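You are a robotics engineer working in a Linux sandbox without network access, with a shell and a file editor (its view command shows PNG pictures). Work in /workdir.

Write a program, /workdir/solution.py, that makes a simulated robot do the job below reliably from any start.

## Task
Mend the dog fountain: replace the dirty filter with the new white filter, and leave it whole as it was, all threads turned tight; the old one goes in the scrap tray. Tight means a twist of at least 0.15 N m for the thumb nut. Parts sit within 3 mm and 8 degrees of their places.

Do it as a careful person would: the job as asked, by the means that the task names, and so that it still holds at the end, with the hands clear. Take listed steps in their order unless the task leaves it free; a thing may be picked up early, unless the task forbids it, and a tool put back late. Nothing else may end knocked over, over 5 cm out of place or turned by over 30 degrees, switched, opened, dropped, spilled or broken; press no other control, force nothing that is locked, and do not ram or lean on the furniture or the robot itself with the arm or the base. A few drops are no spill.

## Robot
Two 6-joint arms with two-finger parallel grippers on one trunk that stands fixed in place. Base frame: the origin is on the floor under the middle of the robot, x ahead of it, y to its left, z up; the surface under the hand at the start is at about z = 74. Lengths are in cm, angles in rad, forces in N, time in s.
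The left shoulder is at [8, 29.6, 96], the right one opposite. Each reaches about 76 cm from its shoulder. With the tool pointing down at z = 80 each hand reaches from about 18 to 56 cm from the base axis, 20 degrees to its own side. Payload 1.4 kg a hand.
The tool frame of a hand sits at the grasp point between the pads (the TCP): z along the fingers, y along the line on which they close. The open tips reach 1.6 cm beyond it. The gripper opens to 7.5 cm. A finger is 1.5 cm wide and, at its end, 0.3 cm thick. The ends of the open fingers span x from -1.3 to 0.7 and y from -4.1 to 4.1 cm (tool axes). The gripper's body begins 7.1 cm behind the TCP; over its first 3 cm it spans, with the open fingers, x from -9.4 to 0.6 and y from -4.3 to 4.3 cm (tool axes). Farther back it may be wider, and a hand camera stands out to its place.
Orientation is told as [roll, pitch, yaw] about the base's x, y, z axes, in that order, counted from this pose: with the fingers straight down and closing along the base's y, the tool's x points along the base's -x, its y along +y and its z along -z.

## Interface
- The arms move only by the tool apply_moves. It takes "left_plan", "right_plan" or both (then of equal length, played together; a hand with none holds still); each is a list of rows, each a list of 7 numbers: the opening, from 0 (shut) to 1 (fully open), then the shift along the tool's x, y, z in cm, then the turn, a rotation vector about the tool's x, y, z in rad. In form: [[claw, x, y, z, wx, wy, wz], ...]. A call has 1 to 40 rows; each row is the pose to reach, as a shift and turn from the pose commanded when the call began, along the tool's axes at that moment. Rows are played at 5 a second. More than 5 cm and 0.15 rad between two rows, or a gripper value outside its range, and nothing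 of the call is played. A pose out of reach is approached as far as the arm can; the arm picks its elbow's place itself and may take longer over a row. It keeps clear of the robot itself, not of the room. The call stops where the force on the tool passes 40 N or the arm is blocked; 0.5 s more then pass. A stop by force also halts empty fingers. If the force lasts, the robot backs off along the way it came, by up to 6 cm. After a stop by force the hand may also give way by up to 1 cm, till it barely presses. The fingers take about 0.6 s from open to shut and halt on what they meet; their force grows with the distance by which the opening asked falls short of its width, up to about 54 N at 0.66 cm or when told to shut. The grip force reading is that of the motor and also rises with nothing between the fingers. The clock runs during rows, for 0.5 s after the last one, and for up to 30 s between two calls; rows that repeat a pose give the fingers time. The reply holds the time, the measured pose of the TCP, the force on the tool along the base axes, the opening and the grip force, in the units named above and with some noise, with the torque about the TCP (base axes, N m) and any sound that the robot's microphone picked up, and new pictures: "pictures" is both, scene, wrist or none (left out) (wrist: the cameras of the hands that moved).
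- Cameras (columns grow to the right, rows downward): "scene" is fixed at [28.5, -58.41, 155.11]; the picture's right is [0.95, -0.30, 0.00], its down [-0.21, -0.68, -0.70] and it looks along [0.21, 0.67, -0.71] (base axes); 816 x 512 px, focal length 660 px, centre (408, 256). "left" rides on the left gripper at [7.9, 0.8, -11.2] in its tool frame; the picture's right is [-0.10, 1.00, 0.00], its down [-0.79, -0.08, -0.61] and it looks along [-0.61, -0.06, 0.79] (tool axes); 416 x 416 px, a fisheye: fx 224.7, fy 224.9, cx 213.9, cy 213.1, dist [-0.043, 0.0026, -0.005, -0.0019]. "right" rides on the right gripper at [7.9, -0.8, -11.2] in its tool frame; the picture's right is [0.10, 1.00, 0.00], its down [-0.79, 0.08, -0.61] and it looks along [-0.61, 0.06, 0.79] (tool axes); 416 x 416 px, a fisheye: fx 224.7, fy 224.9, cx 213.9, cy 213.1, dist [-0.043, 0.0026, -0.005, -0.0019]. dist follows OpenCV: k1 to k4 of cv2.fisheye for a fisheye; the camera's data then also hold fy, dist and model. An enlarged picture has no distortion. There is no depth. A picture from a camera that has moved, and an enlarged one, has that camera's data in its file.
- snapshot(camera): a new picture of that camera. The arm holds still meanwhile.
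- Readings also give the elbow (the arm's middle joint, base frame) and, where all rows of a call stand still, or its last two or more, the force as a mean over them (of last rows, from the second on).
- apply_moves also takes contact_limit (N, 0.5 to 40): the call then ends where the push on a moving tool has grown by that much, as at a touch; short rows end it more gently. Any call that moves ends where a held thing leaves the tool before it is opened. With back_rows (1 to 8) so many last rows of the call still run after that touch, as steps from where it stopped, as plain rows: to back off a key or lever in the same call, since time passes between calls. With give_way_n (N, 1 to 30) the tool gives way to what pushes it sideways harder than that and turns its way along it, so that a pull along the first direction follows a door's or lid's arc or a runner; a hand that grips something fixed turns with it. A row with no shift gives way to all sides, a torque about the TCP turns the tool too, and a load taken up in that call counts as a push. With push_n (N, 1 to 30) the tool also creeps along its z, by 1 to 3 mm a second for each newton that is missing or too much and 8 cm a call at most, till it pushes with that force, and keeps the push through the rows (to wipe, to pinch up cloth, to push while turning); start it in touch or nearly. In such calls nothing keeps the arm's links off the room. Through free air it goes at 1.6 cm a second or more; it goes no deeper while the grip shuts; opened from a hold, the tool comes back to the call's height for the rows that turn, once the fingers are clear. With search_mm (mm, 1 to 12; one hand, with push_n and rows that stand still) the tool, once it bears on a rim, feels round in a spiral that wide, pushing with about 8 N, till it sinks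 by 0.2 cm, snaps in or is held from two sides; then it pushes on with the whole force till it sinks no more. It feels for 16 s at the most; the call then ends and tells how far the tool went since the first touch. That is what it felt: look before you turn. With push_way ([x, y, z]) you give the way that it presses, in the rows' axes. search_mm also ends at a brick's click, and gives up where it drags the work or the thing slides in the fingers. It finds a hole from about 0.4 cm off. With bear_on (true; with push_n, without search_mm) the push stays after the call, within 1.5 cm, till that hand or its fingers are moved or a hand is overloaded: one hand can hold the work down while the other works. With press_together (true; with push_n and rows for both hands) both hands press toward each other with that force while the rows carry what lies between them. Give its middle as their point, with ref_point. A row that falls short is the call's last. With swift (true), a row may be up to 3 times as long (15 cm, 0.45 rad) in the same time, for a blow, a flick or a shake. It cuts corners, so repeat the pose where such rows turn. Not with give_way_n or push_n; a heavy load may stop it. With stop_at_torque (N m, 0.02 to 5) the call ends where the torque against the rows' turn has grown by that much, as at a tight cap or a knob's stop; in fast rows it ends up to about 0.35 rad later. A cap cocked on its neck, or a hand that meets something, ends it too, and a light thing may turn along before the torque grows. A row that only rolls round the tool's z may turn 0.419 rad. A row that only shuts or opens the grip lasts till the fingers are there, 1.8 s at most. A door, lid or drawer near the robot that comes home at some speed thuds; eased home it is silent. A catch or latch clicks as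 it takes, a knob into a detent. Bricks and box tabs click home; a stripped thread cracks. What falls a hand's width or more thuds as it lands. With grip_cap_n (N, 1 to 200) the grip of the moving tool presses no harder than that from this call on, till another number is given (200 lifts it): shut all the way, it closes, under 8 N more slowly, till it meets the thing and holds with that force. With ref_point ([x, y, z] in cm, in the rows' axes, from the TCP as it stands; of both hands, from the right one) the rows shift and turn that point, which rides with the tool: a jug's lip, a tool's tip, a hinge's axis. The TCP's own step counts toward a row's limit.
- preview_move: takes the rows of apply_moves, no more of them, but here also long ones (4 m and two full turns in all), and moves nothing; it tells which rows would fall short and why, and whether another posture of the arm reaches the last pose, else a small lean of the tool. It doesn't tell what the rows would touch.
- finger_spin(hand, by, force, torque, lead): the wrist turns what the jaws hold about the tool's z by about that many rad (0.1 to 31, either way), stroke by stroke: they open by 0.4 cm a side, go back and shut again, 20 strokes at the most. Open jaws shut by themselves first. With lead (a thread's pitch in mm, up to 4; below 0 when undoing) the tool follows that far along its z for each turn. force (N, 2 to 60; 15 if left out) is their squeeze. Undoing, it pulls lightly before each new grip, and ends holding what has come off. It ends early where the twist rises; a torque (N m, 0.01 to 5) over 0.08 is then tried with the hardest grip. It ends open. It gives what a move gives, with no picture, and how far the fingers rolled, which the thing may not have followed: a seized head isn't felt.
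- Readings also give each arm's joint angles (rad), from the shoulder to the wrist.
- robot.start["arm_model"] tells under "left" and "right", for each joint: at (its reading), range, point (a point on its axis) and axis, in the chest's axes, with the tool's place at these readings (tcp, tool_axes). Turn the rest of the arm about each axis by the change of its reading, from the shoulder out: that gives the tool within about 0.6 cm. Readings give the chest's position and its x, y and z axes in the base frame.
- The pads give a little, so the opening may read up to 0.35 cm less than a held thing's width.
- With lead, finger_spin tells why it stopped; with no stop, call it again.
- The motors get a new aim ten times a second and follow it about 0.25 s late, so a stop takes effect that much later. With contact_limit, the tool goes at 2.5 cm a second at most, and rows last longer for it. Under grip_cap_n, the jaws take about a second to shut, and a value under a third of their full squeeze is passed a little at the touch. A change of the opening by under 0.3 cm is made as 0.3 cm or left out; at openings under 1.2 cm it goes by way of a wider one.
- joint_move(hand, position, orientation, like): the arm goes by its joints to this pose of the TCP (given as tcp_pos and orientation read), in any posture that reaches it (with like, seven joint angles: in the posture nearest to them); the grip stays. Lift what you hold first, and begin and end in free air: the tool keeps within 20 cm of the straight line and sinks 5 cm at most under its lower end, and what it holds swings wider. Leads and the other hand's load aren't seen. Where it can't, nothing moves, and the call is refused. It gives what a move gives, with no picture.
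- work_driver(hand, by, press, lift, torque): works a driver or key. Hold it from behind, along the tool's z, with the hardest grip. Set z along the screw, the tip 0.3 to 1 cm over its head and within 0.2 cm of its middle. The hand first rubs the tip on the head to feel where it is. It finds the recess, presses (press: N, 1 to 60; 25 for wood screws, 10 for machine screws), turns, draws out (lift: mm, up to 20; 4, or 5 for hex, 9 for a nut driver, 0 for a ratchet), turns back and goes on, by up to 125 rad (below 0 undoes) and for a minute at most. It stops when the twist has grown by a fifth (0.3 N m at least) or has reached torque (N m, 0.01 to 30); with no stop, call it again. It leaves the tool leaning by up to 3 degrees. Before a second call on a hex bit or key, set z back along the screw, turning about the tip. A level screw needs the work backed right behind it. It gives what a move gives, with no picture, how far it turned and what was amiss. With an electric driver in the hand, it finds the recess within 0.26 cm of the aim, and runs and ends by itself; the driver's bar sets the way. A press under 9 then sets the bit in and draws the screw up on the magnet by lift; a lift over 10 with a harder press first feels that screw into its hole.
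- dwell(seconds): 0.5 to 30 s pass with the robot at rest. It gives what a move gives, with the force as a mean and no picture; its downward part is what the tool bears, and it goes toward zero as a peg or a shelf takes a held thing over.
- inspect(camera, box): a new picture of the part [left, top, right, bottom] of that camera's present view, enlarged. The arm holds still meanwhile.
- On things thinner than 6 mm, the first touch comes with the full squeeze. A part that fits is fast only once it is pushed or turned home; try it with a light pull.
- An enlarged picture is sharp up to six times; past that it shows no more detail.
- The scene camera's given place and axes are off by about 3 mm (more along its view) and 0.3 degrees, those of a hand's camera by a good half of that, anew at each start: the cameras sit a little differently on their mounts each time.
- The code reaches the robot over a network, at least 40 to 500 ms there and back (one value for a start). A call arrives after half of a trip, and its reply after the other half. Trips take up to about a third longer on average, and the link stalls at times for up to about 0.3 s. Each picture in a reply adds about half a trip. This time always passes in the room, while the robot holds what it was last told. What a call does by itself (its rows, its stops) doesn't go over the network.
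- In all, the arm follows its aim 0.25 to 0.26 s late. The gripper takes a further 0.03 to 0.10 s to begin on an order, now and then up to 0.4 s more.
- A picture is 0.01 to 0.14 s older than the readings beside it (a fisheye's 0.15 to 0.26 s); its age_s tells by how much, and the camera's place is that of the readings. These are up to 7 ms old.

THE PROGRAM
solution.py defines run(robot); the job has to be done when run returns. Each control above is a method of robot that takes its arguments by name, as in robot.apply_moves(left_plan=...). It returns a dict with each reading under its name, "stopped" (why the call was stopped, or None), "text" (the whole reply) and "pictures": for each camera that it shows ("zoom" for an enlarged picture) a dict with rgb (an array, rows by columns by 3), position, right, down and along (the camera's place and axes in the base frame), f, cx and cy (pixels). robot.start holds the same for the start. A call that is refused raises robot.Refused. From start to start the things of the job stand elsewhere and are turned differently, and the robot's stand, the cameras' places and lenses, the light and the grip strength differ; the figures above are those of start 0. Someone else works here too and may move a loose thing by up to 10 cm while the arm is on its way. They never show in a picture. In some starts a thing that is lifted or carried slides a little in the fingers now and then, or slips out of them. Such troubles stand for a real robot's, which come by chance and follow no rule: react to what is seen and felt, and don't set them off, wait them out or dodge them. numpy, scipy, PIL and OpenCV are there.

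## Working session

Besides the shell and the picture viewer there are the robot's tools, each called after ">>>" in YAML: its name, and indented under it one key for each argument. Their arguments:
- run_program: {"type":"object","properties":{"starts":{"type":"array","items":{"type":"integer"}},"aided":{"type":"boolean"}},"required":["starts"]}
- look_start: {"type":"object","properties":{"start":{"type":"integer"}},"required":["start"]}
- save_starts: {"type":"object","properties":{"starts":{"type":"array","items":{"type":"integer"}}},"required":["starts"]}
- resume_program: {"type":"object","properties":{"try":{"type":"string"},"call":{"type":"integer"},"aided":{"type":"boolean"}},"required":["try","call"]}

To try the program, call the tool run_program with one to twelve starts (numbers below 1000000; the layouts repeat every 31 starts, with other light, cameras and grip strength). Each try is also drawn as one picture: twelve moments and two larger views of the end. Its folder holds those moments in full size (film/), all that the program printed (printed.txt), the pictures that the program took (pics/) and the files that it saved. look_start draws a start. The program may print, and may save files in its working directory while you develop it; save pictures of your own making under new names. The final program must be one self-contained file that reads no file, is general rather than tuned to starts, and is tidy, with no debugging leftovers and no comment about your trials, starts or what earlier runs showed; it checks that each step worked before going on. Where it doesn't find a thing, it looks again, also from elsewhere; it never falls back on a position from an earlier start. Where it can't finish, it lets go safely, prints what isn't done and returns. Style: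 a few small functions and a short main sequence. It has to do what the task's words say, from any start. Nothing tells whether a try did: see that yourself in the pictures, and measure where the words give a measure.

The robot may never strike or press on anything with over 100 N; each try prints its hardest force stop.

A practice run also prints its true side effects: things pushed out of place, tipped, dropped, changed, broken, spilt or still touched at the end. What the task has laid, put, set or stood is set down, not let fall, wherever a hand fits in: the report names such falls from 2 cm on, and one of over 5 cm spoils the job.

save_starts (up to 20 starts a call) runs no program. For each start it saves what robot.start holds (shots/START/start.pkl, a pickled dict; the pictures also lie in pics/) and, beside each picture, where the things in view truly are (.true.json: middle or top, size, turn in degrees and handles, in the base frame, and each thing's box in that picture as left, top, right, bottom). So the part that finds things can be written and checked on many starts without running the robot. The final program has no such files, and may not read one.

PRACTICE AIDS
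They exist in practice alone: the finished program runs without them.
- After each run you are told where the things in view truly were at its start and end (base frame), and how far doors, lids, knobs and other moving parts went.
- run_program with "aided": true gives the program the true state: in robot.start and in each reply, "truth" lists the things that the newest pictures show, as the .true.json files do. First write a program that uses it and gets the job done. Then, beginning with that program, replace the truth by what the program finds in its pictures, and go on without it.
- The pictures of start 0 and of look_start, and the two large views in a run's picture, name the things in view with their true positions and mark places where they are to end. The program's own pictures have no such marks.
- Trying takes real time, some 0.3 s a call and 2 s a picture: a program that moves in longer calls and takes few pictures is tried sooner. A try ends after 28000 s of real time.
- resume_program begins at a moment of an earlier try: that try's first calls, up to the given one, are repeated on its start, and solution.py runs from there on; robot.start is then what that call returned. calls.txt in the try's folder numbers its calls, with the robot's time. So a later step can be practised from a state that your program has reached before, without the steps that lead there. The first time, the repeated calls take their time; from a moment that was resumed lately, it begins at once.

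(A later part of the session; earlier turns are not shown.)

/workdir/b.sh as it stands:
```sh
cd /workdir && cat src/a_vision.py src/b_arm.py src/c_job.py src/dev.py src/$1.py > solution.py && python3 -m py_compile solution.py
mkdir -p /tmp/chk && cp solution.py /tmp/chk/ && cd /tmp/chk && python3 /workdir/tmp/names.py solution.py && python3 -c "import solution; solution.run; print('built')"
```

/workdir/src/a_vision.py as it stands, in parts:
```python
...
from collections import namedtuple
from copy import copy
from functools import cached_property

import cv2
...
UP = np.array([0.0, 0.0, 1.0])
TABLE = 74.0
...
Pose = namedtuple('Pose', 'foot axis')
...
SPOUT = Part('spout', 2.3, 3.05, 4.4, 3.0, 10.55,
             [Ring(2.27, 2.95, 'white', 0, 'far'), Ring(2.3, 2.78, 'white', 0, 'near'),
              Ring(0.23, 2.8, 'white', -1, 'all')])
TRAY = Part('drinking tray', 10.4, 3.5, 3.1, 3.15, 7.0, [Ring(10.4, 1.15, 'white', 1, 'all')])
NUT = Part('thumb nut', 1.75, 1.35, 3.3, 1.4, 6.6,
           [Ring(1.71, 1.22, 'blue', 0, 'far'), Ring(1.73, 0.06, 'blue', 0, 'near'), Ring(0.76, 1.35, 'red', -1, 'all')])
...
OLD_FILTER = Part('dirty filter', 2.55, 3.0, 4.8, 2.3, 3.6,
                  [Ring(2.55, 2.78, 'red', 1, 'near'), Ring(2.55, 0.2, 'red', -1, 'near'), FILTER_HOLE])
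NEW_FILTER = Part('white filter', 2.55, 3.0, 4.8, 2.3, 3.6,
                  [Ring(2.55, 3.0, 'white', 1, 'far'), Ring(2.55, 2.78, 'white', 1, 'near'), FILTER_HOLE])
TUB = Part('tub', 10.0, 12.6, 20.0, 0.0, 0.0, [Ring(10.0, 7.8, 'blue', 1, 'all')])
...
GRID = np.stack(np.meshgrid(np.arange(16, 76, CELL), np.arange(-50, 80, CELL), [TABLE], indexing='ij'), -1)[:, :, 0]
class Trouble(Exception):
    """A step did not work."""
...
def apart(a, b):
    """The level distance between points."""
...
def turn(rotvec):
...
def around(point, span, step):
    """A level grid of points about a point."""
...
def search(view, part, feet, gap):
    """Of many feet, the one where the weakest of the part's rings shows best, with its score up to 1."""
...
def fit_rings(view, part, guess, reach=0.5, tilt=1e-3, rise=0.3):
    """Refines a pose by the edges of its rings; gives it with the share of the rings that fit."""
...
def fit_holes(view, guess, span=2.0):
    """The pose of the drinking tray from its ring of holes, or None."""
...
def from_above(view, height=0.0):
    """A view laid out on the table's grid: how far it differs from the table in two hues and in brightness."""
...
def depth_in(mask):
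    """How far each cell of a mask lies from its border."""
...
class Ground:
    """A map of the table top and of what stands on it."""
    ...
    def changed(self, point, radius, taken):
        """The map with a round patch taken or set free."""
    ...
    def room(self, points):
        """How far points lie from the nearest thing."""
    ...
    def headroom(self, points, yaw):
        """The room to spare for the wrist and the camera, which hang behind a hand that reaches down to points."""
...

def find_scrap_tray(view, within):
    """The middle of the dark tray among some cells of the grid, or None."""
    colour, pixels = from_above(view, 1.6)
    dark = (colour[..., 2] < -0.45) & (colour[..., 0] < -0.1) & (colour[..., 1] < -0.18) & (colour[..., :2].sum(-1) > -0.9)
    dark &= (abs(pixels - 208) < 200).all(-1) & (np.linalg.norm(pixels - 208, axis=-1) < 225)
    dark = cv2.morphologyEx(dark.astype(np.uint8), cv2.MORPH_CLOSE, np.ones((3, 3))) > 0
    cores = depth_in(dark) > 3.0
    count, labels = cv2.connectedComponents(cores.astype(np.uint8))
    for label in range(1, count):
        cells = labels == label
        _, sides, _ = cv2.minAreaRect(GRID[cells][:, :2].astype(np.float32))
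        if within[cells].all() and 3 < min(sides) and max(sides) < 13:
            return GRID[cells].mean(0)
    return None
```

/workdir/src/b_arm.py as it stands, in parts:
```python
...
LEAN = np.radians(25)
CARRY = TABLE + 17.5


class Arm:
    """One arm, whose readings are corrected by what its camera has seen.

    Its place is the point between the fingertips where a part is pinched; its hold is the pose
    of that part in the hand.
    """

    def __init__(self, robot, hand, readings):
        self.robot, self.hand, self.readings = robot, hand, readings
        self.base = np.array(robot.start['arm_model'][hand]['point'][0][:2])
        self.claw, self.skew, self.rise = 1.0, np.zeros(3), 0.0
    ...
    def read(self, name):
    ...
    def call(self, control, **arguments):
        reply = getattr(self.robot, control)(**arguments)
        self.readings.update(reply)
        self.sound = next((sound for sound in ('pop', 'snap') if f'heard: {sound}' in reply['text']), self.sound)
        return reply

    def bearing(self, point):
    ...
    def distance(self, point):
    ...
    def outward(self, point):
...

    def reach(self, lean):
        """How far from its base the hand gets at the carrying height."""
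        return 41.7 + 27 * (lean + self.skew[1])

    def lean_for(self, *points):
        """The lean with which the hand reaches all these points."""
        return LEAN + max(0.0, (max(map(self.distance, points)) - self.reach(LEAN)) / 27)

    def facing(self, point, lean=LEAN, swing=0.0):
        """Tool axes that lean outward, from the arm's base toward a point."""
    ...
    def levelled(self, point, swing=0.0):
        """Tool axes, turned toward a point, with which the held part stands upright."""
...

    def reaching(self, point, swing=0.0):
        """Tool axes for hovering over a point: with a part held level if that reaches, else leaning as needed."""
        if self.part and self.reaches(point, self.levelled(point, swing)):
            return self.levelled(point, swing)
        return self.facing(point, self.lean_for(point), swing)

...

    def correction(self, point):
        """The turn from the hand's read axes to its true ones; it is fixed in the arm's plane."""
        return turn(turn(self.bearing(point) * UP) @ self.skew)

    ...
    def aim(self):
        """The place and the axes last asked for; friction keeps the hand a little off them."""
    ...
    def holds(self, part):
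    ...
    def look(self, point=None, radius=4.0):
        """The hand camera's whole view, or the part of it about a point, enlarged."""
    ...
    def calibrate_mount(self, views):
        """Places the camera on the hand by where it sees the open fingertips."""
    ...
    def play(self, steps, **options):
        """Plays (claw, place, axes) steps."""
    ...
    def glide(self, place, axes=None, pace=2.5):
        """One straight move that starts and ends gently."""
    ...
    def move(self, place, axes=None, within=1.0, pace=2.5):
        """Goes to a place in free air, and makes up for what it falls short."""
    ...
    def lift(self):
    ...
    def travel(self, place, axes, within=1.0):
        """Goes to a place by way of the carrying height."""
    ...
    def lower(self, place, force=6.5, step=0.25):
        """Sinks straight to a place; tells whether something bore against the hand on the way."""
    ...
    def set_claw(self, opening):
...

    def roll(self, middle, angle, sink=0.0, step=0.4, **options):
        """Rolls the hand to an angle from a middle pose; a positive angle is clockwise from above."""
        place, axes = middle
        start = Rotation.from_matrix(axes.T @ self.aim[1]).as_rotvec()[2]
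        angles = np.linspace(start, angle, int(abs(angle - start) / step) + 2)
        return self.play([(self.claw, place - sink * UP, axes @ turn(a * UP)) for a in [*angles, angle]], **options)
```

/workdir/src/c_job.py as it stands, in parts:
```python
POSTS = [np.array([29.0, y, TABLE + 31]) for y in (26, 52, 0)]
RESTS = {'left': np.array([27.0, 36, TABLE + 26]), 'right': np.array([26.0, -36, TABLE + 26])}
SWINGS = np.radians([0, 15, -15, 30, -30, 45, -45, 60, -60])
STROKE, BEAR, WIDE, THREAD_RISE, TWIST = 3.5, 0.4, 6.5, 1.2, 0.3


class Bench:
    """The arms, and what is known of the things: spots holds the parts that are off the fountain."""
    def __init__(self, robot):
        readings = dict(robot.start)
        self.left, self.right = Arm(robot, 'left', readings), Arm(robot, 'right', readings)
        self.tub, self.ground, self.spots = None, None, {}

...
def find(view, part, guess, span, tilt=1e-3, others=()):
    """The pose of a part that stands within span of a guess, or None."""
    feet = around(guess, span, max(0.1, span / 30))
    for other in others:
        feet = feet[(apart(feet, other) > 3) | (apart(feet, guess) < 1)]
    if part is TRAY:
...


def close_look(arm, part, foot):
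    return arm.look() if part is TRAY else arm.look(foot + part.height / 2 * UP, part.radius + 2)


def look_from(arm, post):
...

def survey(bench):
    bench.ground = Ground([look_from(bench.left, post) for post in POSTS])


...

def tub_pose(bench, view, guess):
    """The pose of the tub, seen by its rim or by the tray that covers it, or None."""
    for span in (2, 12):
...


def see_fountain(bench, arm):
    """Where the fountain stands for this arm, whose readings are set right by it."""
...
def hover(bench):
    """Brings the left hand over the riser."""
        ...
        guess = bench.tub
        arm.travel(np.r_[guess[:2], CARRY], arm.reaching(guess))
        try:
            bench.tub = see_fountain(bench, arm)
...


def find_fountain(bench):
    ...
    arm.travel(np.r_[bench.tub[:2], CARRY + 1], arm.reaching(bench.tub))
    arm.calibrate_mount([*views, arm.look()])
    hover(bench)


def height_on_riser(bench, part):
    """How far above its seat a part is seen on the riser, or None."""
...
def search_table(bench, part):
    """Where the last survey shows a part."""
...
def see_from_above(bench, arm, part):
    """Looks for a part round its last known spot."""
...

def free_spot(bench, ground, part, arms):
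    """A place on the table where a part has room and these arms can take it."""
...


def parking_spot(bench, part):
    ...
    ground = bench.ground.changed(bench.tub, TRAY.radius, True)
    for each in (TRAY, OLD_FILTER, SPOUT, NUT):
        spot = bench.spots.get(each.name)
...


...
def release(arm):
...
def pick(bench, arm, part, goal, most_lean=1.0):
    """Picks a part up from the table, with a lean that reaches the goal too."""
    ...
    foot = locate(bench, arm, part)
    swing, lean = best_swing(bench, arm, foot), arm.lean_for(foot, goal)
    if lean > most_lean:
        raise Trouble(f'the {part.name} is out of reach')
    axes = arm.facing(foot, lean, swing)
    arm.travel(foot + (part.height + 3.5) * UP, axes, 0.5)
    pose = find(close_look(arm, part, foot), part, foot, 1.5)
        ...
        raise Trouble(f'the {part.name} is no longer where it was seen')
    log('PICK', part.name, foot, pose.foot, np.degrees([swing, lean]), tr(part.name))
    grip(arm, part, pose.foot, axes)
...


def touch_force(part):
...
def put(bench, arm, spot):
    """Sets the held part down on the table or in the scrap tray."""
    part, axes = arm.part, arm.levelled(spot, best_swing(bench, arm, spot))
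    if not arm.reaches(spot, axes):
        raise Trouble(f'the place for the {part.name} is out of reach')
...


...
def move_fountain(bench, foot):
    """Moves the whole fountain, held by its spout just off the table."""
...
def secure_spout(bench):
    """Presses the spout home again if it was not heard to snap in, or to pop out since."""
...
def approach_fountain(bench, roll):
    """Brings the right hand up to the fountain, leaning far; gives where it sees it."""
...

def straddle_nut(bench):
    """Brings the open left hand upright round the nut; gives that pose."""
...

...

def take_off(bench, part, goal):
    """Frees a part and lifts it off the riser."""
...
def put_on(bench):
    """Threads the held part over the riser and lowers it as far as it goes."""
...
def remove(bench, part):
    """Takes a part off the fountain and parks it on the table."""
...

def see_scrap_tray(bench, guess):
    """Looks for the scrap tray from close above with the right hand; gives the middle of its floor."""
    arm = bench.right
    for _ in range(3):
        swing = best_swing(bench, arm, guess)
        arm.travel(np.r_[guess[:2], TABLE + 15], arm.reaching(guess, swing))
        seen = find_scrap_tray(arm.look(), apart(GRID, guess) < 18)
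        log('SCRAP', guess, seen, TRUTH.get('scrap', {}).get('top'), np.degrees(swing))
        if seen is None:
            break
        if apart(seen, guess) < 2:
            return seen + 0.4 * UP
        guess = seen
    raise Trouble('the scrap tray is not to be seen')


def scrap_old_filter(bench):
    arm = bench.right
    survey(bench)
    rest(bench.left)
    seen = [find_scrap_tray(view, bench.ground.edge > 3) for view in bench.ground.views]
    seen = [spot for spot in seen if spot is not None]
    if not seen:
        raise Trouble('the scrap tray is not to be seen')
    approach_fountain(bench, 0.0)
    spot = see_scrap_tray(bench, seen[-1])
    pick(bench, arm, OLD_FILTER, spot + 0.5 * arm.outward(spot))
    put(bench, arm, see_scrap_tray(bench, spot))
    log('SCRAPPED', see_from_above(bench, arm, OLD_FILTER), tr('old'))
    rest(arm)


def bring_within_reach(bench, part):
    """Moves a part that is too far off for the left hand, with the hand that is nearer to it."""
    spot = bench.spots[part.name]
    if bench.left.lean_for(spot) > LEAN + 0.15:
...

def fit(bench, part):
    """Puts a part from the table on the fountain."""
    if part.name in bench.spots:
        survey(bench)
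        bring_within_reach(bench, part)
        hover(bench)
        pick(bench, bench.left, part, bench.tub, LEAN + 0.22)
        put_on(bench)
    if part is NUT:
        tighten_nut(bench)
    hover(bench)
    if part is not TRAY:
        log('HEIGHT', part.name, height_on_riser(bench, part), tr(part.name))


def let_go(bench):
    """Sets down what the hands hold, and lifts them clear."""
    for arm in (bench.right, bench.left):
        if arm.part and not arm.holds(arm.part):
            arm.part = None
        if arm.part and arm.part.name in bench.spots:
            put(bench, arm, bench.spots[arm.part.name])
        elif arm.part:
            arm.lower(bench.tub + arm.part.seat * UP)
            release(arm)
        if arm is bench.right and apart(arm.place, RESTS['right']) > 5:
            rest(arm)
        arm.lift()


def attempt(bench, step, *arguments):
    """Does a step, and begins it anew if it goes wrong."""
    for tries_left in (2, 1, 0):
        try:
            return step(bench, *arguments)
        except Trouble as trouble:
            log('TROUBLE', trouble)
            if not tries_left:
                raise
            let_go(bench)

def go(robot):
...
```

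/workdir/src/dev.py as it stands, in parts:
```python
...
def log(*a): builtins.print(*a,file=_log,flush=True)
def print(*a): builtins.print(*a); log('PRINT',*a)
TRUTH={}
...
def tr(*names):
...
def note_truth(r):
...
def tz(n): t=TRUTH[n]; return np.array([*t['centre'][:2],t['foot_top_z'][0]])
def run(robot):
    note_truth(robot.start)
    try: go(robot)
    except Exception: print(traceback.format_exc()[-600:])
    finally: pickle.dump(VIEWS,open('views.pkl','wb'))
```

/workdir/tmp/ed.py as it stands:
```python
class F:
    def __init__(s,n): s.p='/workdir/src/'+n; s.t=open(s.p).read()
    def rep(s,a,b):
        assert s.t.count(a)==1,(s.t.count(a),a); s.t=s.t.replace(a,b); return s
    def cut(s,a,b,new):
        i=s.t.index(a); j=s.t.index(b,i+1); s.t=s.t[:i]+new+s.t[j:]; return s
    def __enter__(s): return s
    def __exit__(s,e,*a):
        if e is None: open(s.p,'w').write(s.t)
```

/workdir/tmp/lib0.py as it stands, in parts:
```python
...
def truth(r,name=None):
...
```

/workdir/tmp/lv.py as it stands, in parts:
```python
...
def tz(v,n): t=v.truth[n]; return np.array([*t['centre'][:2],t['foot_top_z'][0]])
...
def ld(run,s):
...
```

View /workdir/tmp/m.png

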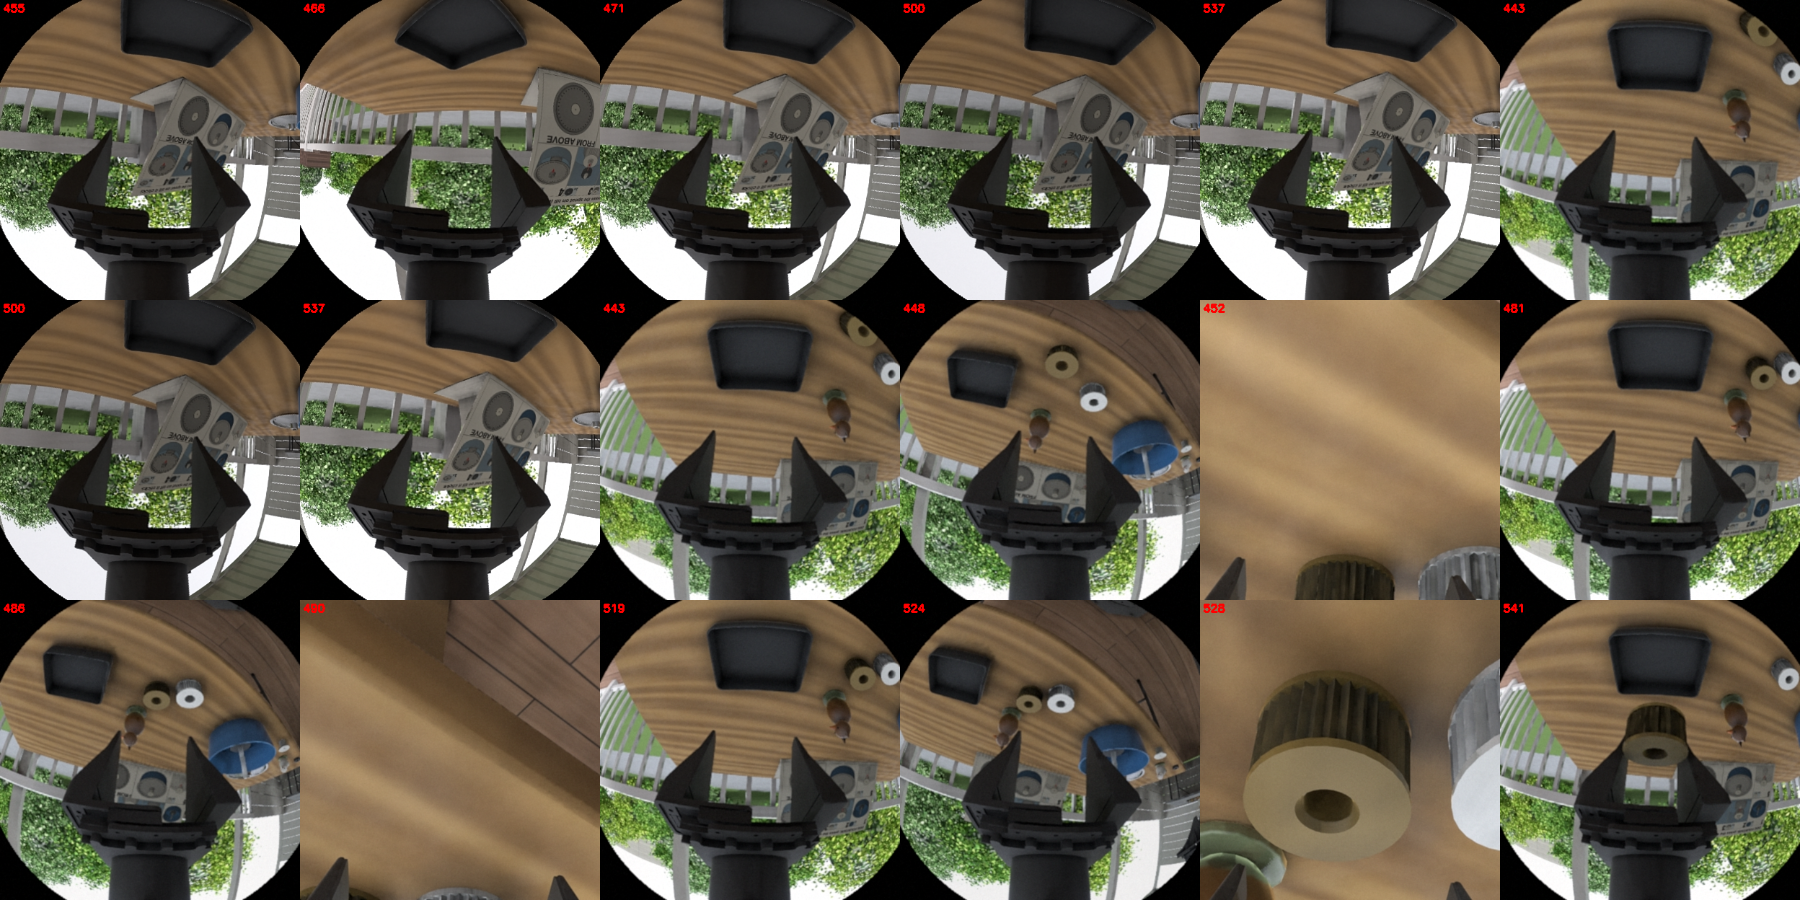

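```bash
cd /workdir && cat > tmp/q.py <<'E'
from lv import *
import glob,re,collections
P={'spout':SPOUT,'nut':NUT,'old':OLD_FILTER,'new':NEW_FILTER}
st=collections.defaultdict(list)
rng=np.random.default_rng(0)
for d in sorted(glob.glob('/workdir/runs/02[5-7]_*')):
    r,s=re.search(r'(\d+)_start(\d+)',d).groups()
    for v in ld(r,int(s)):
        if v.where[0]!='see_from_above': continue
        c=np.r_[v.hand[1][:2],74.]
        near=[n for n in P if n in v.truth and apart(tz(v,n),c)<12 and tz(v,n)[2]<75]
        if not near: continue
        n=min(near,key=lambda n:apart(tz(v,n),c)); part=P[n]; t=np.r_[tz(v,n)[:2],74.]
        if 'tray' in v.truth and apart(tz(v,'tray'),c)<3: continue
        oth=[tz(v,m) for m in P if m in v.truth and m!=n]
        row=[]
        for span in (4,12):
            feet=around(c,span,max(0.1,span/30))
            for o in oth: feet=feet[apart(feet,o)>3]
            f,sc=search(v,part,feet[apart(feet,t)<2.5],max(0.1,span/30)) if (apart(feet,t)<1).any() else (t,np.nan)
            q=fit_rings(v,part,Pose(f,UP))[1]
            f2,sc2=search(v,part,feet[apart(feet,t)>3.5],max(0.1,span/30))
            q2=fit_rings(v,part,Pose(f2,UP))[1]
            row+=[sc,q,sc2,q2]
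        st[n].append(row)
for n,a in st.items():
    a=np.array(a); print(n,len(a))
    print('  span4  true score',np.sort(a[:,0])[:4],'q',np.sort(a[:,1])[:4],'| false score',np.sort(a[:,2])[-4:],'q',np.sort(a[:,3])[-4:])
    print('  span12 true score',np.sort(a[:,4])[:4],'q',np.sort(a[:,5])[:4],'| false score',np.sort(a[:,6])[-4:],'q',np.sort(a[:,7])[-4:])
E
python3 tmp/q.py
```

```text
old 13
  span4  true score [0.43 0.44 0.47 0.52] q [0.77 0.78 0.82 0.85] | false score [0.26 0.29 0.31 0.33] q [0.44 0.45 0.45 0.6 ]
  span12 true score [0.64 0.71 0.71 0.74] q [0.75 0.77 0.82 0.85] | false score [0.35 0.37 0.38 0.38] q [0.41 0.44 0.46 0.52]
new 10
  span4  true score [0.98 0.99 1.   1.  ] q [0.94 0.95 0.96 0.99] | false score [0.15 0.16 0.18 0.2 ] q [0.29 0.31 0.31 0.33]
  span12 true score [1. 1. 1. 1.] q [0.93 0.95 0.96 0.99] | false score [0.28 0.3  0.3  0.41] q [0.41 0.41 0.43 0.44]
nut 6
  span4  true score [0.72 0.74 0.75 0.76] q [0.99 0.99 1.   1.  ] | false score [0.07 0.09 0.09 0.1 ] q [0.25 0.25 0.32 0.42]
  span12 true score [1. 1. 1. 1.] q [0.99 0.99 1.   1.  ] | false score [0.25 0.26 0.27 0.29] q [0.42 0.46 0.53 0.64]
spout 6
  span4  true score [1. 1. 1. 1.] q [1. 1. 1. 1.] | false score [0.15 0.18 0.19 0.22] q [0.28 0.32 0.35 0.44]
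  span12 true score [0.97 1.   1.   1.  ] q [1. 1. 1. 1.] | false score [0.44 0.44 0.47 0.5 ] q [0.32 0.35 0.49 0.53]
```

```bash
cd /workdir && cat > tmp/q.py <<'E'
from lv import *
import glob,re,collections
P={'spout':SPOUT,'nut':NUT,'old':OLD_FILTER,'new':NEW_FILTER}
st=collections.defaultdict(list)
def f(v,part,c,span,tilt=1e-3):
    step=max(0.1,span/30)
    foot,sc=search(v,part,around(c,span,step),max(0.25,step))
    q=fit_rings(v,part,Pose(foot,UP),tilt=tilt)[1]
    return sc,q,sc*q
for d in sorted(glob.glob('/workdir/runs/02[5-7]_*')):
    r,s=re.search(r'(\d+)_start(\d+)',d).groups()
    for i,v in enumerate(ld(r,int(s))):
        c=np.r_[v.hand[1][:2],74.]
        if v.where[0]=='close_look' and v.where[1]=='pick':
            near=[n for n in P if n in v.truth and apart(tz(v,n),c)<3 and tz(v,n)[2]<75]
            if not near: continue
            n=near[0]; c[2]=v.hand[1][2]-P[n].height-3.5
            st[n].append([*f(v,P[n],c,1.5),*f(v,P[n],c+[0,4.5,0],1.5)])
        if v.where[0]=='see_fountain' and 'tub' in v.truth and 'tray' in v.truth and apart(tz(v,'tub'),tz(v,'tray'))>10 and i%2:
            t=tz(v,'tub'); st['tub '+v.hand[0]].append([*f(v,TUB,t,2,0.05),*f(v,TUB,t+[0,5,0],2,0.05)])
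for n,a in st.items():
    a=np.array(a); print(n,len(a))
    print('  true score',np.sort(a[:,0])[:4],'q',np.sort(a[:,1])[:4],'prod',np.sort(a[:,2])[:4],'| false prod',np.sort(a[:,5])[-4:],'q',np.sort(a[:,4])[-4:])
E
python3 tmp/q.py
```

```text
tub left 59
  true score [0.42 0.43 0.48 0.59] q [0.82 0.83 0.84 0.84] prod [0.37 0.37 0.41 0.51] | false prod [0.12 0.12 0.12 0.13] q [0.99 0.99 1.   1.  ]
old 6
  true score [0.71 0.83 0.86 0.91] q [0.67 0.67 0.68 0.74] prod [0.48 0.57 0.62 0.66] | false prod [0.01 0.01 0.01 0.03] q [0.09 0.11 0.11 0.16]
new 9
  true score [0.97 0.99 0.99 1.  ] q [0.73 0.79 0.8  0.84] prod [0.71 0.79 0.8  0.83] | false prod [0.02 0.03 0.03 0.04] q [0.11 0.14 0.14 0.16]
nut 6
  true score [0.95 0.98 0.99 1.  ] q [0.81 0.82 0.86 0.88] prod [0.8  0.82 0.83 0.86] | false prod [0.01 0.01 0.02 0.02] q [0.08 0.1  0.11 0.14]
spout 6
  true score [1. 1. 1. 1.] q [0.99 0.99 0.99 1.  ] prod [0.99 0.99 0.99 1.  ] | false prod [0.02 0.02 0.04 0.07] q [0.1  0.16 0.19 0.29]
tub right 6
  true score [0.6  0.61 0.62 0.63] q [0.78 0.79 0.79 0.8 ] prod [0.48 0.49 0.49 0.5 ] | false prod [0.18 0.23 0.24 0.29] q [0.8  0.87 0.91 0.91]
```

```bash
cd /workdir && sed -i 's/max(0.25,step))/max(0.25,step,part.radius\/12))/; s/ and i%2:/:/; s/\[\*f(v,TUB,t,2,0.05),\*f(v,TUB,t+\[0,5,0\],2,0.05)\]/[*f(v,TUB,t,2,0.05),*f(v,TUB,t+[[0,5,0],[5,0,0],[-5,0,0]][i%3],2,0.05)]/' tmp/q.py && python3 tmp/q.py | grep -A1 tub
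```

```text
tub left 118
  true score [0.79 0.86 0.88 0.88] q [0.8  0.82 0.82 0.82] prod [0.67 0.71 0.72 0.72] | false prod [0.22 0.28 0.3  0.3 ] q [1.   1.   1.02 1.02]
--
tub right 9
  true score [0.8  0.83 0.84 0.84] q [0.77 0.78 0.78 0.79] prod [0.64 0.65 0.66 0.66] | false prod [0.23 0.29 0.32 0.73] q [0.55 0.62 0.77 0.92]
```

```bash
cd /workdir && cat > tmp/e2.py <<'E'
from ed import F
with F('a_vision.py') as f:
    f.rep("from copy import copy\nfrom functools import cached_property\n","from contextlib import suppress\nfrom copy import copy\nfrom functools import cached_property, partial\n")
    f.cut("def find_scrap_tray","    cores = ",'''def dark_box(view):
    """The cells of the grid on which a dark box as high as the scrap tray is seen to stand."""
    dark = np.ones(GRID.shape[:2], bool)
    for height in (0.4, 2.6):
        colour, pixels = from_above(view, height)
        warm, yellow, bright = np.moveaxis(colour, -1, 0)
        dark &= (bright < -0.45) & (warm < -0.1) & (yellow < -0.18) & (warm + yellow > -0.9)
        dark &= (abs(pixels - 208) < 200).all(-1) & (np.linalg.norm(pixels - 208, axis=-1) < 225)
    return cv2.morphologyEx(dark.astype(np.uint8), cv2.MORPH_CLOSE, np.ones((3, 3))) > 0


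def find_scrap_tray(view, within):
    """The middle of the scrap tray among some cells of the grid, or None."""
''')
    f.rep("cores = depth_in(dark) > 3.0","cores = depth_in(dark_box(view)) > 3.0")
with F('b_arm.py') as f:
    f.rep("CARRY = TABLE + 17.5\n",'''CARRY = TABLE + 17.5

# A swivel is the path on which a hand rolls about an upright axis: waves(angle) @ terms is its aim at each angle.
Swivel = namedtuple('Swivel', 'terms axes')


def waves(angle):
    return np.array([1.0, np.cos(angle), np.sin(angle)])


def lean_of(axes):
    return np.arccos(min(-axes[2, 2], 1.0))
''')
    f.rep('''        reply = getattr(self.robot, control)(**arguments)
''','''        try:
            reply = getattr(self.robot, control)(**arguments)
        except self.robot.Refused as refusal:
            raise Trouble(f'{control} was refused: {refusal}') from refusal
''')
    f.cut("    def reach(self","    def lean_for",'''    def reach(self, lean, swing=0.0):
        """How far from its base the hand gets at the carrying height."""
        return 46.5 + (27 * (lean + self.skew[1]) - 4.8) * np.cos(swing)

''')
    f.cut("    def reaching(self","    def correction",'''    def reaching(self, point):
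        """Tool axes for hovering over a point: with a part held level if that reaches, else leaning as needed."""
        if self.part and self.reaches(point, self.levelled(point)):
            return self.levelled(point)
        return self.facing(point, self.lean_for(point))

    def reaches(self, point, axes):
        return self.distance(point) < self.reach(lean_of(axes)) + 1.2

''')
    i=f.t.index("    def roll(self")
    f.t=f.t[:i]+'''    def roll(self, swivel, angle, shift=0.0, step=0.4, **options):
        """Rolls the hand along a swivel to an angle; a positive angle is clockwise from above."""
        start = Rotation.from_matrix(swivel.axes.T @ self.aim[1]).as_rotvec()[2]
        angles = [*np.linspace(start, angle, int(abs(angle - start) / step) + 2), angle]
        steps = [(self.claw, waves(a) @ swivel.terms + shift, swivel.axes @ turn(a * UP)) for a in angles]
        return self.play(steps, **options)
'''
with F('c_job.py') as f:
    f.rep("STROKE, BEAR, WIDE, THREAD_RISE, TWIST = 3.5, 0.4, 6.5, 1.2, 0.3\n",'''STROKE_END = 1.75
WIDE_OPENING = 6.5
THREAD_RISE = 1.2
TIGHT_TWIST = 0.3
''')
    f.rep("        self.tub, self.ground, self.spots = None, None, {}","        self.home = self.tub = self.ground = None\n        self.spots = {}")
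    f.cut("    feet = around(guess, span, max(0.1","def close_look",'''    step = max(0.1, span / 30)
    feet = around(guess, span, step)
    for other in others:
        feet = feet[(apart(feet, other) > 3) | (apart(feet, guess) < 1)]
    if part is TRAY:
        return fit_holes(view, Pose(search(view, part, feet, 0.5)[0] if span > 2 else guess, UP))
    foot, score = search(view, part, feet, max(0.25, step, part.radius / 12))
    pose, quality = fit_rings(view, part, Pose(foot, UP), tilt=tilt)
    return pose if score * quality > 0.35 else None


''')
    f.cut("def survey(bench)","def tub_pose",'''def look_down(arm, spot):
    """Looks at a spot from above; a hand that leans far stays short of it, to keep it in view."""
    axes = arm.reaching(spot)
    arm.travel(np.r_[spot[:2], CARRY] - 17 * max(0.0, lean_of(axes) - LEAN) * arm.outward(spot), axes)
    return arm.look()


def rest(arm):
    if np.linalg.norm(arm.place - RESTS[arm.hand]) > 5:
        arm.travel(RESTS[arm.hand], arm.facing(RESTS[arm.hand]), 3)


def survey(bench):
    rest(bench.right)
    bench.ground = Ground([look_from(bench.left, post) for post in POSTS])


''')
    f.rep("    arm.calibrate_mount([*views, arm.look()])\n    hover(bench)\n","    arm.calibrate_mount([*views, arm.look()])\n    hover(bench)\n    bench.home = bench.tub\n")
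    f.cut("    arm.travel(np.r_[guess[:2], CARRY], arm.reaching(guess))\n    view = arm.look()","def free_spot",'''    view = look_down(arm, guess)
    return (part is TRAY and find(view, part, guess, 2)) or find(view, part, guess, 12, others=others)


def locate(bench, arm, part):
    """Finds a part on the table: round its last known spot, or else anywhere."""
    pose = see_from_above(bench, arm, part)
    if not pose:
        survey(bench)
        bench.spots[part.name] = search_table(bench, part)
        if arm is bench.right:
            rest(bench.left)
        pose = see_from_above(bench, arm, part)
    if not pose:
        raise Trouble(f'the {part.name} is not to be seen')
    bench.ground = bench.ground.changed(bench.spots[part.name], part.radius + 1, False)
    bench.spots[part.name] = np.r_[pose.foot[:2], TABLE]
    return pose.foot


def best_swing(bench, arm, spot, lean):
    """The turn of the hand that keeps its camera and its fingers clear of what stands round a spot."""
    yaws = arm.bearing(spot) + SWINGS
    across = 4.5 * np.stack([-np.sin(yaws), np.cos(yaws), 0 * yaws], -1)
    spare = [bench.ground.headroom(spot, yaws), arm.reach(lean, SWINGS) + 2 - arm.distance(spot),
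             bench.ground.room(spot + across) - 1.5, bench.ground.room(spot - across) - 1.5]
    return SWINGS[np.argmax(np.minimum(np.min(spare, axis=0), 0.8) - 0.5 * abs(SWINGS))]


''')
    f.rep("for each in (TRAY, OLD_FILTER, SPOUT, NUT):","for each in (TRAY, OLD_FILTER, NEW_FILTER, SPOUT, NUT):")
    f.rep("    swing, lean = best_swing(bench, arm, foot), arm.lean_for(foot, goal)\n","    lean = arm.lean_for(foot, goal)\n")
    f.rep("    axes = arm.facing(foot, lean, swing)\n","    axes = arm.facing(foot, lean, best_swing(bench, arm, foot, lean))\n")
    f.rep("np.degrees([swing, lean])","np.degrees([best_swing(bench, arm, foot, lean), lean])")
    f.rep('''    part, axes = arm.part, arm.levelled(spot, best_swing(bench, arm, spot))
''','''    part, axes = arm.part, arm.levelled(spot, best_swing(bench, arm, spot, lean_of(arm.levelled(spot))))
    log('PUT', part.name, spot, np.degrees(best_swing(bench, arm, spot, lean_of(arm.levelled(spot)))))
''')
    f.cut("def straddle_nut","def take_off",'''def off_centre(bench):
    """How far the riser, at the nut's height, is seen to lie from the left fingertips."""
    arm = bench.left
    pose = tub_pose(bench, arm.look(), bench.tub)
    if not pose or apart(pose.foot, bench.tub) > 2:
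        raise Trouble('the fountain is no longer where it was seen')
    log('OFF', (pose.foot + (NUT.seat + 0.7) * pose.axis - arm.place)[:2], tr('tub', 'nut'))
    return (pose.foot + (NUT.seat + 0.7) * pose.axis - arm.place) * [1, 1, 0]


def straddle_nut(bench):
    """Brings the open left hand upright round the nut, its tips just over the filter."""
    arm = bench.left
    arm.set_claw(WIDE_OPENING)
    hover(bench)
    arm.move(bench.tub + 9.7 * UP)
    for _ in range(2):
        arm.move(bench.tub + 9.7 * UP, arm.facing(bench.tub, 0.0), 0.3)
        bench.tub = see_fountain(bench, arm)
    arm.move(bench.tub + 9.5 * UP, arm.facing(bench.tub, 0.0), 0.15)
    arm.set_claw(NUT.width + 1.1)
    arm.lower(bench.tub + NUT.seat * UP)
    arm.move(np.r_[bench.tub[:2], arm.place[2] + 0.5], within=0.12)
    arm.set_claw(WIDE_OPENING)


def trace_swivel(bench, start):
    """The path that keeps the fingers centred on the nut over a stroke, for the readings err anew at each roll."""
    arm, angles, aims = bench.left, (start, 0.0, -start), []
    place, axes = arm.aim
    for angle in angles:
        arm.roll(Swivel(np.outer([1, 0, 0], place), axes), angle)
        aims.append(place + off_centre(bench))
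    return Swivel(np.linalg.solve([waves(angle) for angle in angles], aims), axes)


def grip_nut(bench, swivel, angle, hard):
    """Grips the nut and bears down, so that the tub does not turn along; gives the hand's shift from the swivel."""
    arm = bench.left
    arm.roll(swivel, angle)
    arm.glide(arm.aim[0] + off_centre(bench) / 2)
    arm.set_claw(0)
    if not arm.holds(NUT):
        raise Trouble('the thumb nut was not caught')
    if hard:
        arm.lower(arm.place - UP, 15)
    else:
        arm.glide(arm.aim[0] - 0.4 * UP)
    return arm.aim[0] - waves(angle) @ swivel.terms


def ungrip_nut(arm, swivel):
    arm.glide(np.r_[arm.aim[0][:2], swivel.terms[0, 2]])
    arm.set_claw(WIDE_OPENING)


def leave_nut(bench, swivel):
    arm = bench.left
    arm.roll(swivel, 0.0)
    arm.move(bench.tub + 9.7 * UP)
    arm.move(bench.tub + 9.7 * UP, arm.facing(bench.tub))


def unscrew_nut(bench):
    straddle_nut(bench)
    arm, swivel = bench.left, trace_swivel(bench, STROKE_END)
    for stroke in range(14):
        arm.roll(swivel, -STROKE_END, grip_nut(bench, swivel, STROKE_END, hard=stroke == 0))
        ungrip_nut(arm, swivel)
    leave_nut(bench, swivel)


def twist_home(bench, swivel, idle):
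    """Turns the nut on in small steps, pressing the tub to the table; tells whether it got tight."""
    arm, shift = bench.left, grip_nut(bench, swivel, -0.3, hard=True)
    for angle in np.arange(1, 25) * 0.03:
        arm.roll(swivel, angle, shift)
        if tight := arm.read('torque')[2] > idle + TIGHT_TWIST:
            break
    ungrip_nut(arm, swivel)
    return tight


def tighten_nut(bench):
    straddle_nut(bench)
    arm, swivel, idle = bench.left, trace_swivel(bench, -STROKE_END), []
    for _ in range(24):
        shift = grip_nut(bench, swivel, -STROKE_END, hard=False)
        stopped = arm.roll(swivel, STROKE_END, shift, step=0.1, stop_at_torque=0.12)['stopped']
        idle.append(arm.read('torque')[2])
        ungrip_nut(arm, swivel)
        if stopped and twist_home(bench, swivel, np.median(idle)):
            return leave_nut(bench, swivel)
    raise Trouble('the thumb nut does not get tight')


''')
    f.cut("def see_scrap_tray","def bring_within_reach",'''def see_scrap_tray(bench, guess):
    """Looks for the scrap tray from close above with the right hand; gives the middle of its floor."""
    for _ in range(3):
        seen = find_scrap_tray(look_down(bench.right, guess), apart(GRID, guess) < 18)
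        log('SCRAP', guess, seen, TRUTH.get('scrap', {}).get('top'))
        if seen is None:
            break
        if apart(seen, guess) < 3:
            return seen + 0.4 * UP
        guess = seen
    raise Trouble('the scrap tray is not to be seen')


def scrap_old_filter(bench):
    arm = bench.right
    survey(bench)
    rest(bench.left)
    seen = [find_scrap_tray(view, bench.ground.edge > 3) for view in bench.ground.views]
    seen = [spot for spot in seen if spot is not None]
    if not seen:
        raise Trouble('the scrap tray is not to be seen')
    approach_fountain(bench, 0.0)
    spot = see_scrap_tray(bench, seen[-1])
    pick(bench, arm, OLD_FILTER, spot + 0.5 * arm.outward(spot))
    spot = see_scrap_tray(bench, spot)
    bench.ground = bench.ground.changed(spot, 9, False)
    put(bench, arm, spot)
    view = look_down(arm, spot)
    pose = find(view, OLD_FILTER, spot, 4)
    log('SCRAPPED', pose, pose and dark_box(view)[apart(GRID, pose.foot) < 6].mean(), tr('old'))
    if not pose or dark_box(view)[apart(GRID, pose.foot) < 6].mean() < 0.15:
        raise Trouble('the dirty filter is not seen in the scrap tray')


''')
    i=f.t.index("def fit(bench")
    f.t=f.t[:i]+'''def fit(bench, part):
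    """Puts a part from the table on the fountain, and takes it off again if it is not seen to sit right."""
    if part.name in bench.spots:
        survey(bench)
        bring_within_reach(bench, part)
        hover(bench)
        pick(bench, bench.left, part, bench.tub, LEAN + 0.22)
        put_on(bench)
    if part is NUT:
        tighten_nut(bench)
    hover(bench)
    height = 0.0 if part is TRAY else height_on_riser(bench, part)
    log('HEIGHT', part.name, height, tr(part.name))
    if height is None or height > (0.5 if part is NUT else 0.9):
        remove(bench, part)
        raise Trouble(f'the {part.name} did not sit right')


def put_fountain_back(bench):
    secure_spout(bench)
    move_fountain(bench, bench.home)
    secure_spout(bench)


def let_go(bench, arm):
    """Sets down what a hand holds, and lifts it clear."""
    if arm.part and not arm.holds(arm.part):
        arm.part = None
    if arm.part and arm.part.name in bench.spots:
        with suppress(Trouble):
            put(bench, arm, bench.spots[arm.part.name])
    if arm.part:
        arm.lower(np.r_[arm.place[:2], TABLE], touch_force(arm.part), 0.5)
        release(arm)
    if arm.claw == 0 and arm.read('grip_width') > 1:
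        arm.set_claw(WIDE_OPENING)
    arm.lift()


def withdraw(bench):
    for arm in (bench.right, bench.left):
        with suppress(Trouble):
            let_go(bench, arm)
            rest(arm)


def attempt(bench, step):
    """Does a step, and begins it anew if it goes wrong; tells whether it got done."""
    for _ in range(4):
        try:
            step(bench)
            return True
        except Trouble as trouble:
            print(f'Trouble: {trouble}.')
            withdraw(bench)
    return False


STEPS = {
    'find the fountain': find_fountain,
    'bring the fountain near': bring_fountain_near,
    **{f'take the {part.name} off': partial(remove, part=part) for part in (SPOUT, TRAY, NUT, OLD_FILTER)},
    'put the dirty filter in the scrap tray': scrap_old_filter,
    **{f'fit the {part.name}': partial(fit, part=part) for part in (NEW_FILTER, NUT, TRAY, SPOUT)},
    'put the fountain back': put_fountain_back,
}


def run(robot):
    bench, undone = Bench(robot), list(STEPS)
    while undone and attempt(bench, STEPS[undone[0]]):
        undone.pop(0)
    withdraw(bench)
    print(f'Not done: {"; ".join(undone)}.' if undone else 'The fountain is mended.')
'''
with F('dev.py') as f:
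    f.rep("def run(robot):\n    note_truth(robot.start)\n    try: go(robot)","go=run\ndef run(robot):\n    note_truth(robot.start)\n    try: go(robot)")
E
PYTHONPATH=tmp:$PYTHONPATH python3 tmp/e2.py && sh b.sh none && python3 tmp/names.py solution.py -v
cat > tmp/q.py <<'E'
from lv import *
import glob,re
for d in sorted(glob.glob('/workdir/runs/02[5-7]_*')):
    r,s=re.search(r'(\d+)_start(\d+)',d).groups(); out=[]
    vs=ld(r,int(s)); sv=[v for v in vs if 'survey' in v.where][-3:]
    g=Ground(sv)
    for v in vs:
        if 'scrap' not in v.truth: continue
        t=np.array(v.truth['scrap']['top'])
        if v.where[0]=='see_scrap_tray':
            p=find_scrap_tray(v,apart(GRID,t)<18); out.append('c'+str(None if p is None else (p-t)[:2].round(1)))
        if v.where[:2]==['see_from_above','scrap_old_filter']:
            p=find_=search(v,OLD_FILTER,around(t,4,.13),.25); q=fit_rings(v,OLD_FILTER,Pose(p[0],UP))
            out.append('in %.2f %.2f %.2f'%(p[1],q[1],dark_box(v)[apart(GRID,q[0].foot)<6].mean()))
    sv=[v for v in vs if 'survey' in v.where][:3]; t=np.array(vs[-1].truth['scrap']['top'])
    print(r,s,[None if p is None else (p-t)[:2].round(1).tolist() for p in (find_scrap_tray(v,Ground(sv).edge>3) for v in sv)],*out)
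E
python3 tmp/q.py
```

```text
built
unused local headroom back
unused local search_table free
unused ['partial', 'fit']
025 1 [[0.1, 0.7], [-2.6, 3.0], None]
025 14 [[2.8, 0.2], None, [1.7, -1.2]] c[-0.2  0. ] c[-0.3  0.2] in 0.58 0.85 0.65
025 15 [[0.3, -0.1], None, [0.9, -0.6]] c[ 0.1 -0.2] c[ 0.1 -0.7] in 0.77 0.75 0.54
025 18 [[1.4, 1.2], None, [1.6, -0.1]]
025 21 [[-1.5, -0.5], None, [-0.4, -1.6]]
025 29 [[-1.3, -1.1], None, [-1.6, -2.2]]Traceback (most recent call last):
  File "/workdir/tmp/q.py", line 6, in <module>
    g=Ground(sv)
  File "/workdir/src/a_vision.py", line 302, in __init__
    bare = largest(np.max(rooms, axis=0) > self.SLACK)
                   ~~~~~~^^^^^^^^^^^^^^^
    return _wrapreduction(a, np.maximum, 'max', axis, None, out,
                          keepdims=keepdims, initial=initial, where=where)
    return ufunc.reduce(obj, axis, dtype, out, **passkwargs)
           ~~~~~~~~~~~~^^^^^^^^^^^^^^^^^^^^^^^^^^^^^^^^^^^^^
ValueError: zero-size array to reduction operation maximum which has no identity
```

```bash
cd /workdir && sed -i 's/; *sv=\[v for v in vs if .survey. in v.where\]\[-3:\]$//; s/^    g=Ground(sv)/    if not [v for v in vs if "survey" in v.where]: continue/' tmp/q.py && python3 tmp/q.py | tail -n +7
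```

```text
027 1 [[0.1, 0.3], [-2.7, 2.9], None] c[1.3 1.2] c[ 2.2 -1.2] c[1.4 1.5] c[1.4 1.4] cNone
027 18 [[1.3, 0.2], None, [1.4, -0.8]] c[ 0.5 -0.1] c[0.5 0. ] c[ 0.5 -0.1] c[0.5 0.1] in 0.69 0.81 0.63
027 21 [[-1.8, -0.7], None, [-0.7, -1.5]] c[ 1.1 -0.7] c[ 0.8 -0.4] in 0.63 0.78 0.56
027 22 [[-0.7, -0.5], None, [-0.3, -1.4]] c[ 0.3 -0.1] c[ 0.3 -0.1] in 0.63 0.85 0.64
027 29 [[-1.2, -1.2], None, [-1.6, -2.1]]
027 5 [[0.6, -0.4], None, [-0.4, -1.5]] c[-0.3  0.3] c[0.  0.7] in 0.56 0.91 0.61
```

```bash
cd /workdir && sed -i 's/.mean() < 0.15:/.mean() < 0.35:/' src/c_job.py && sh b.sh none
```

```text
built
```

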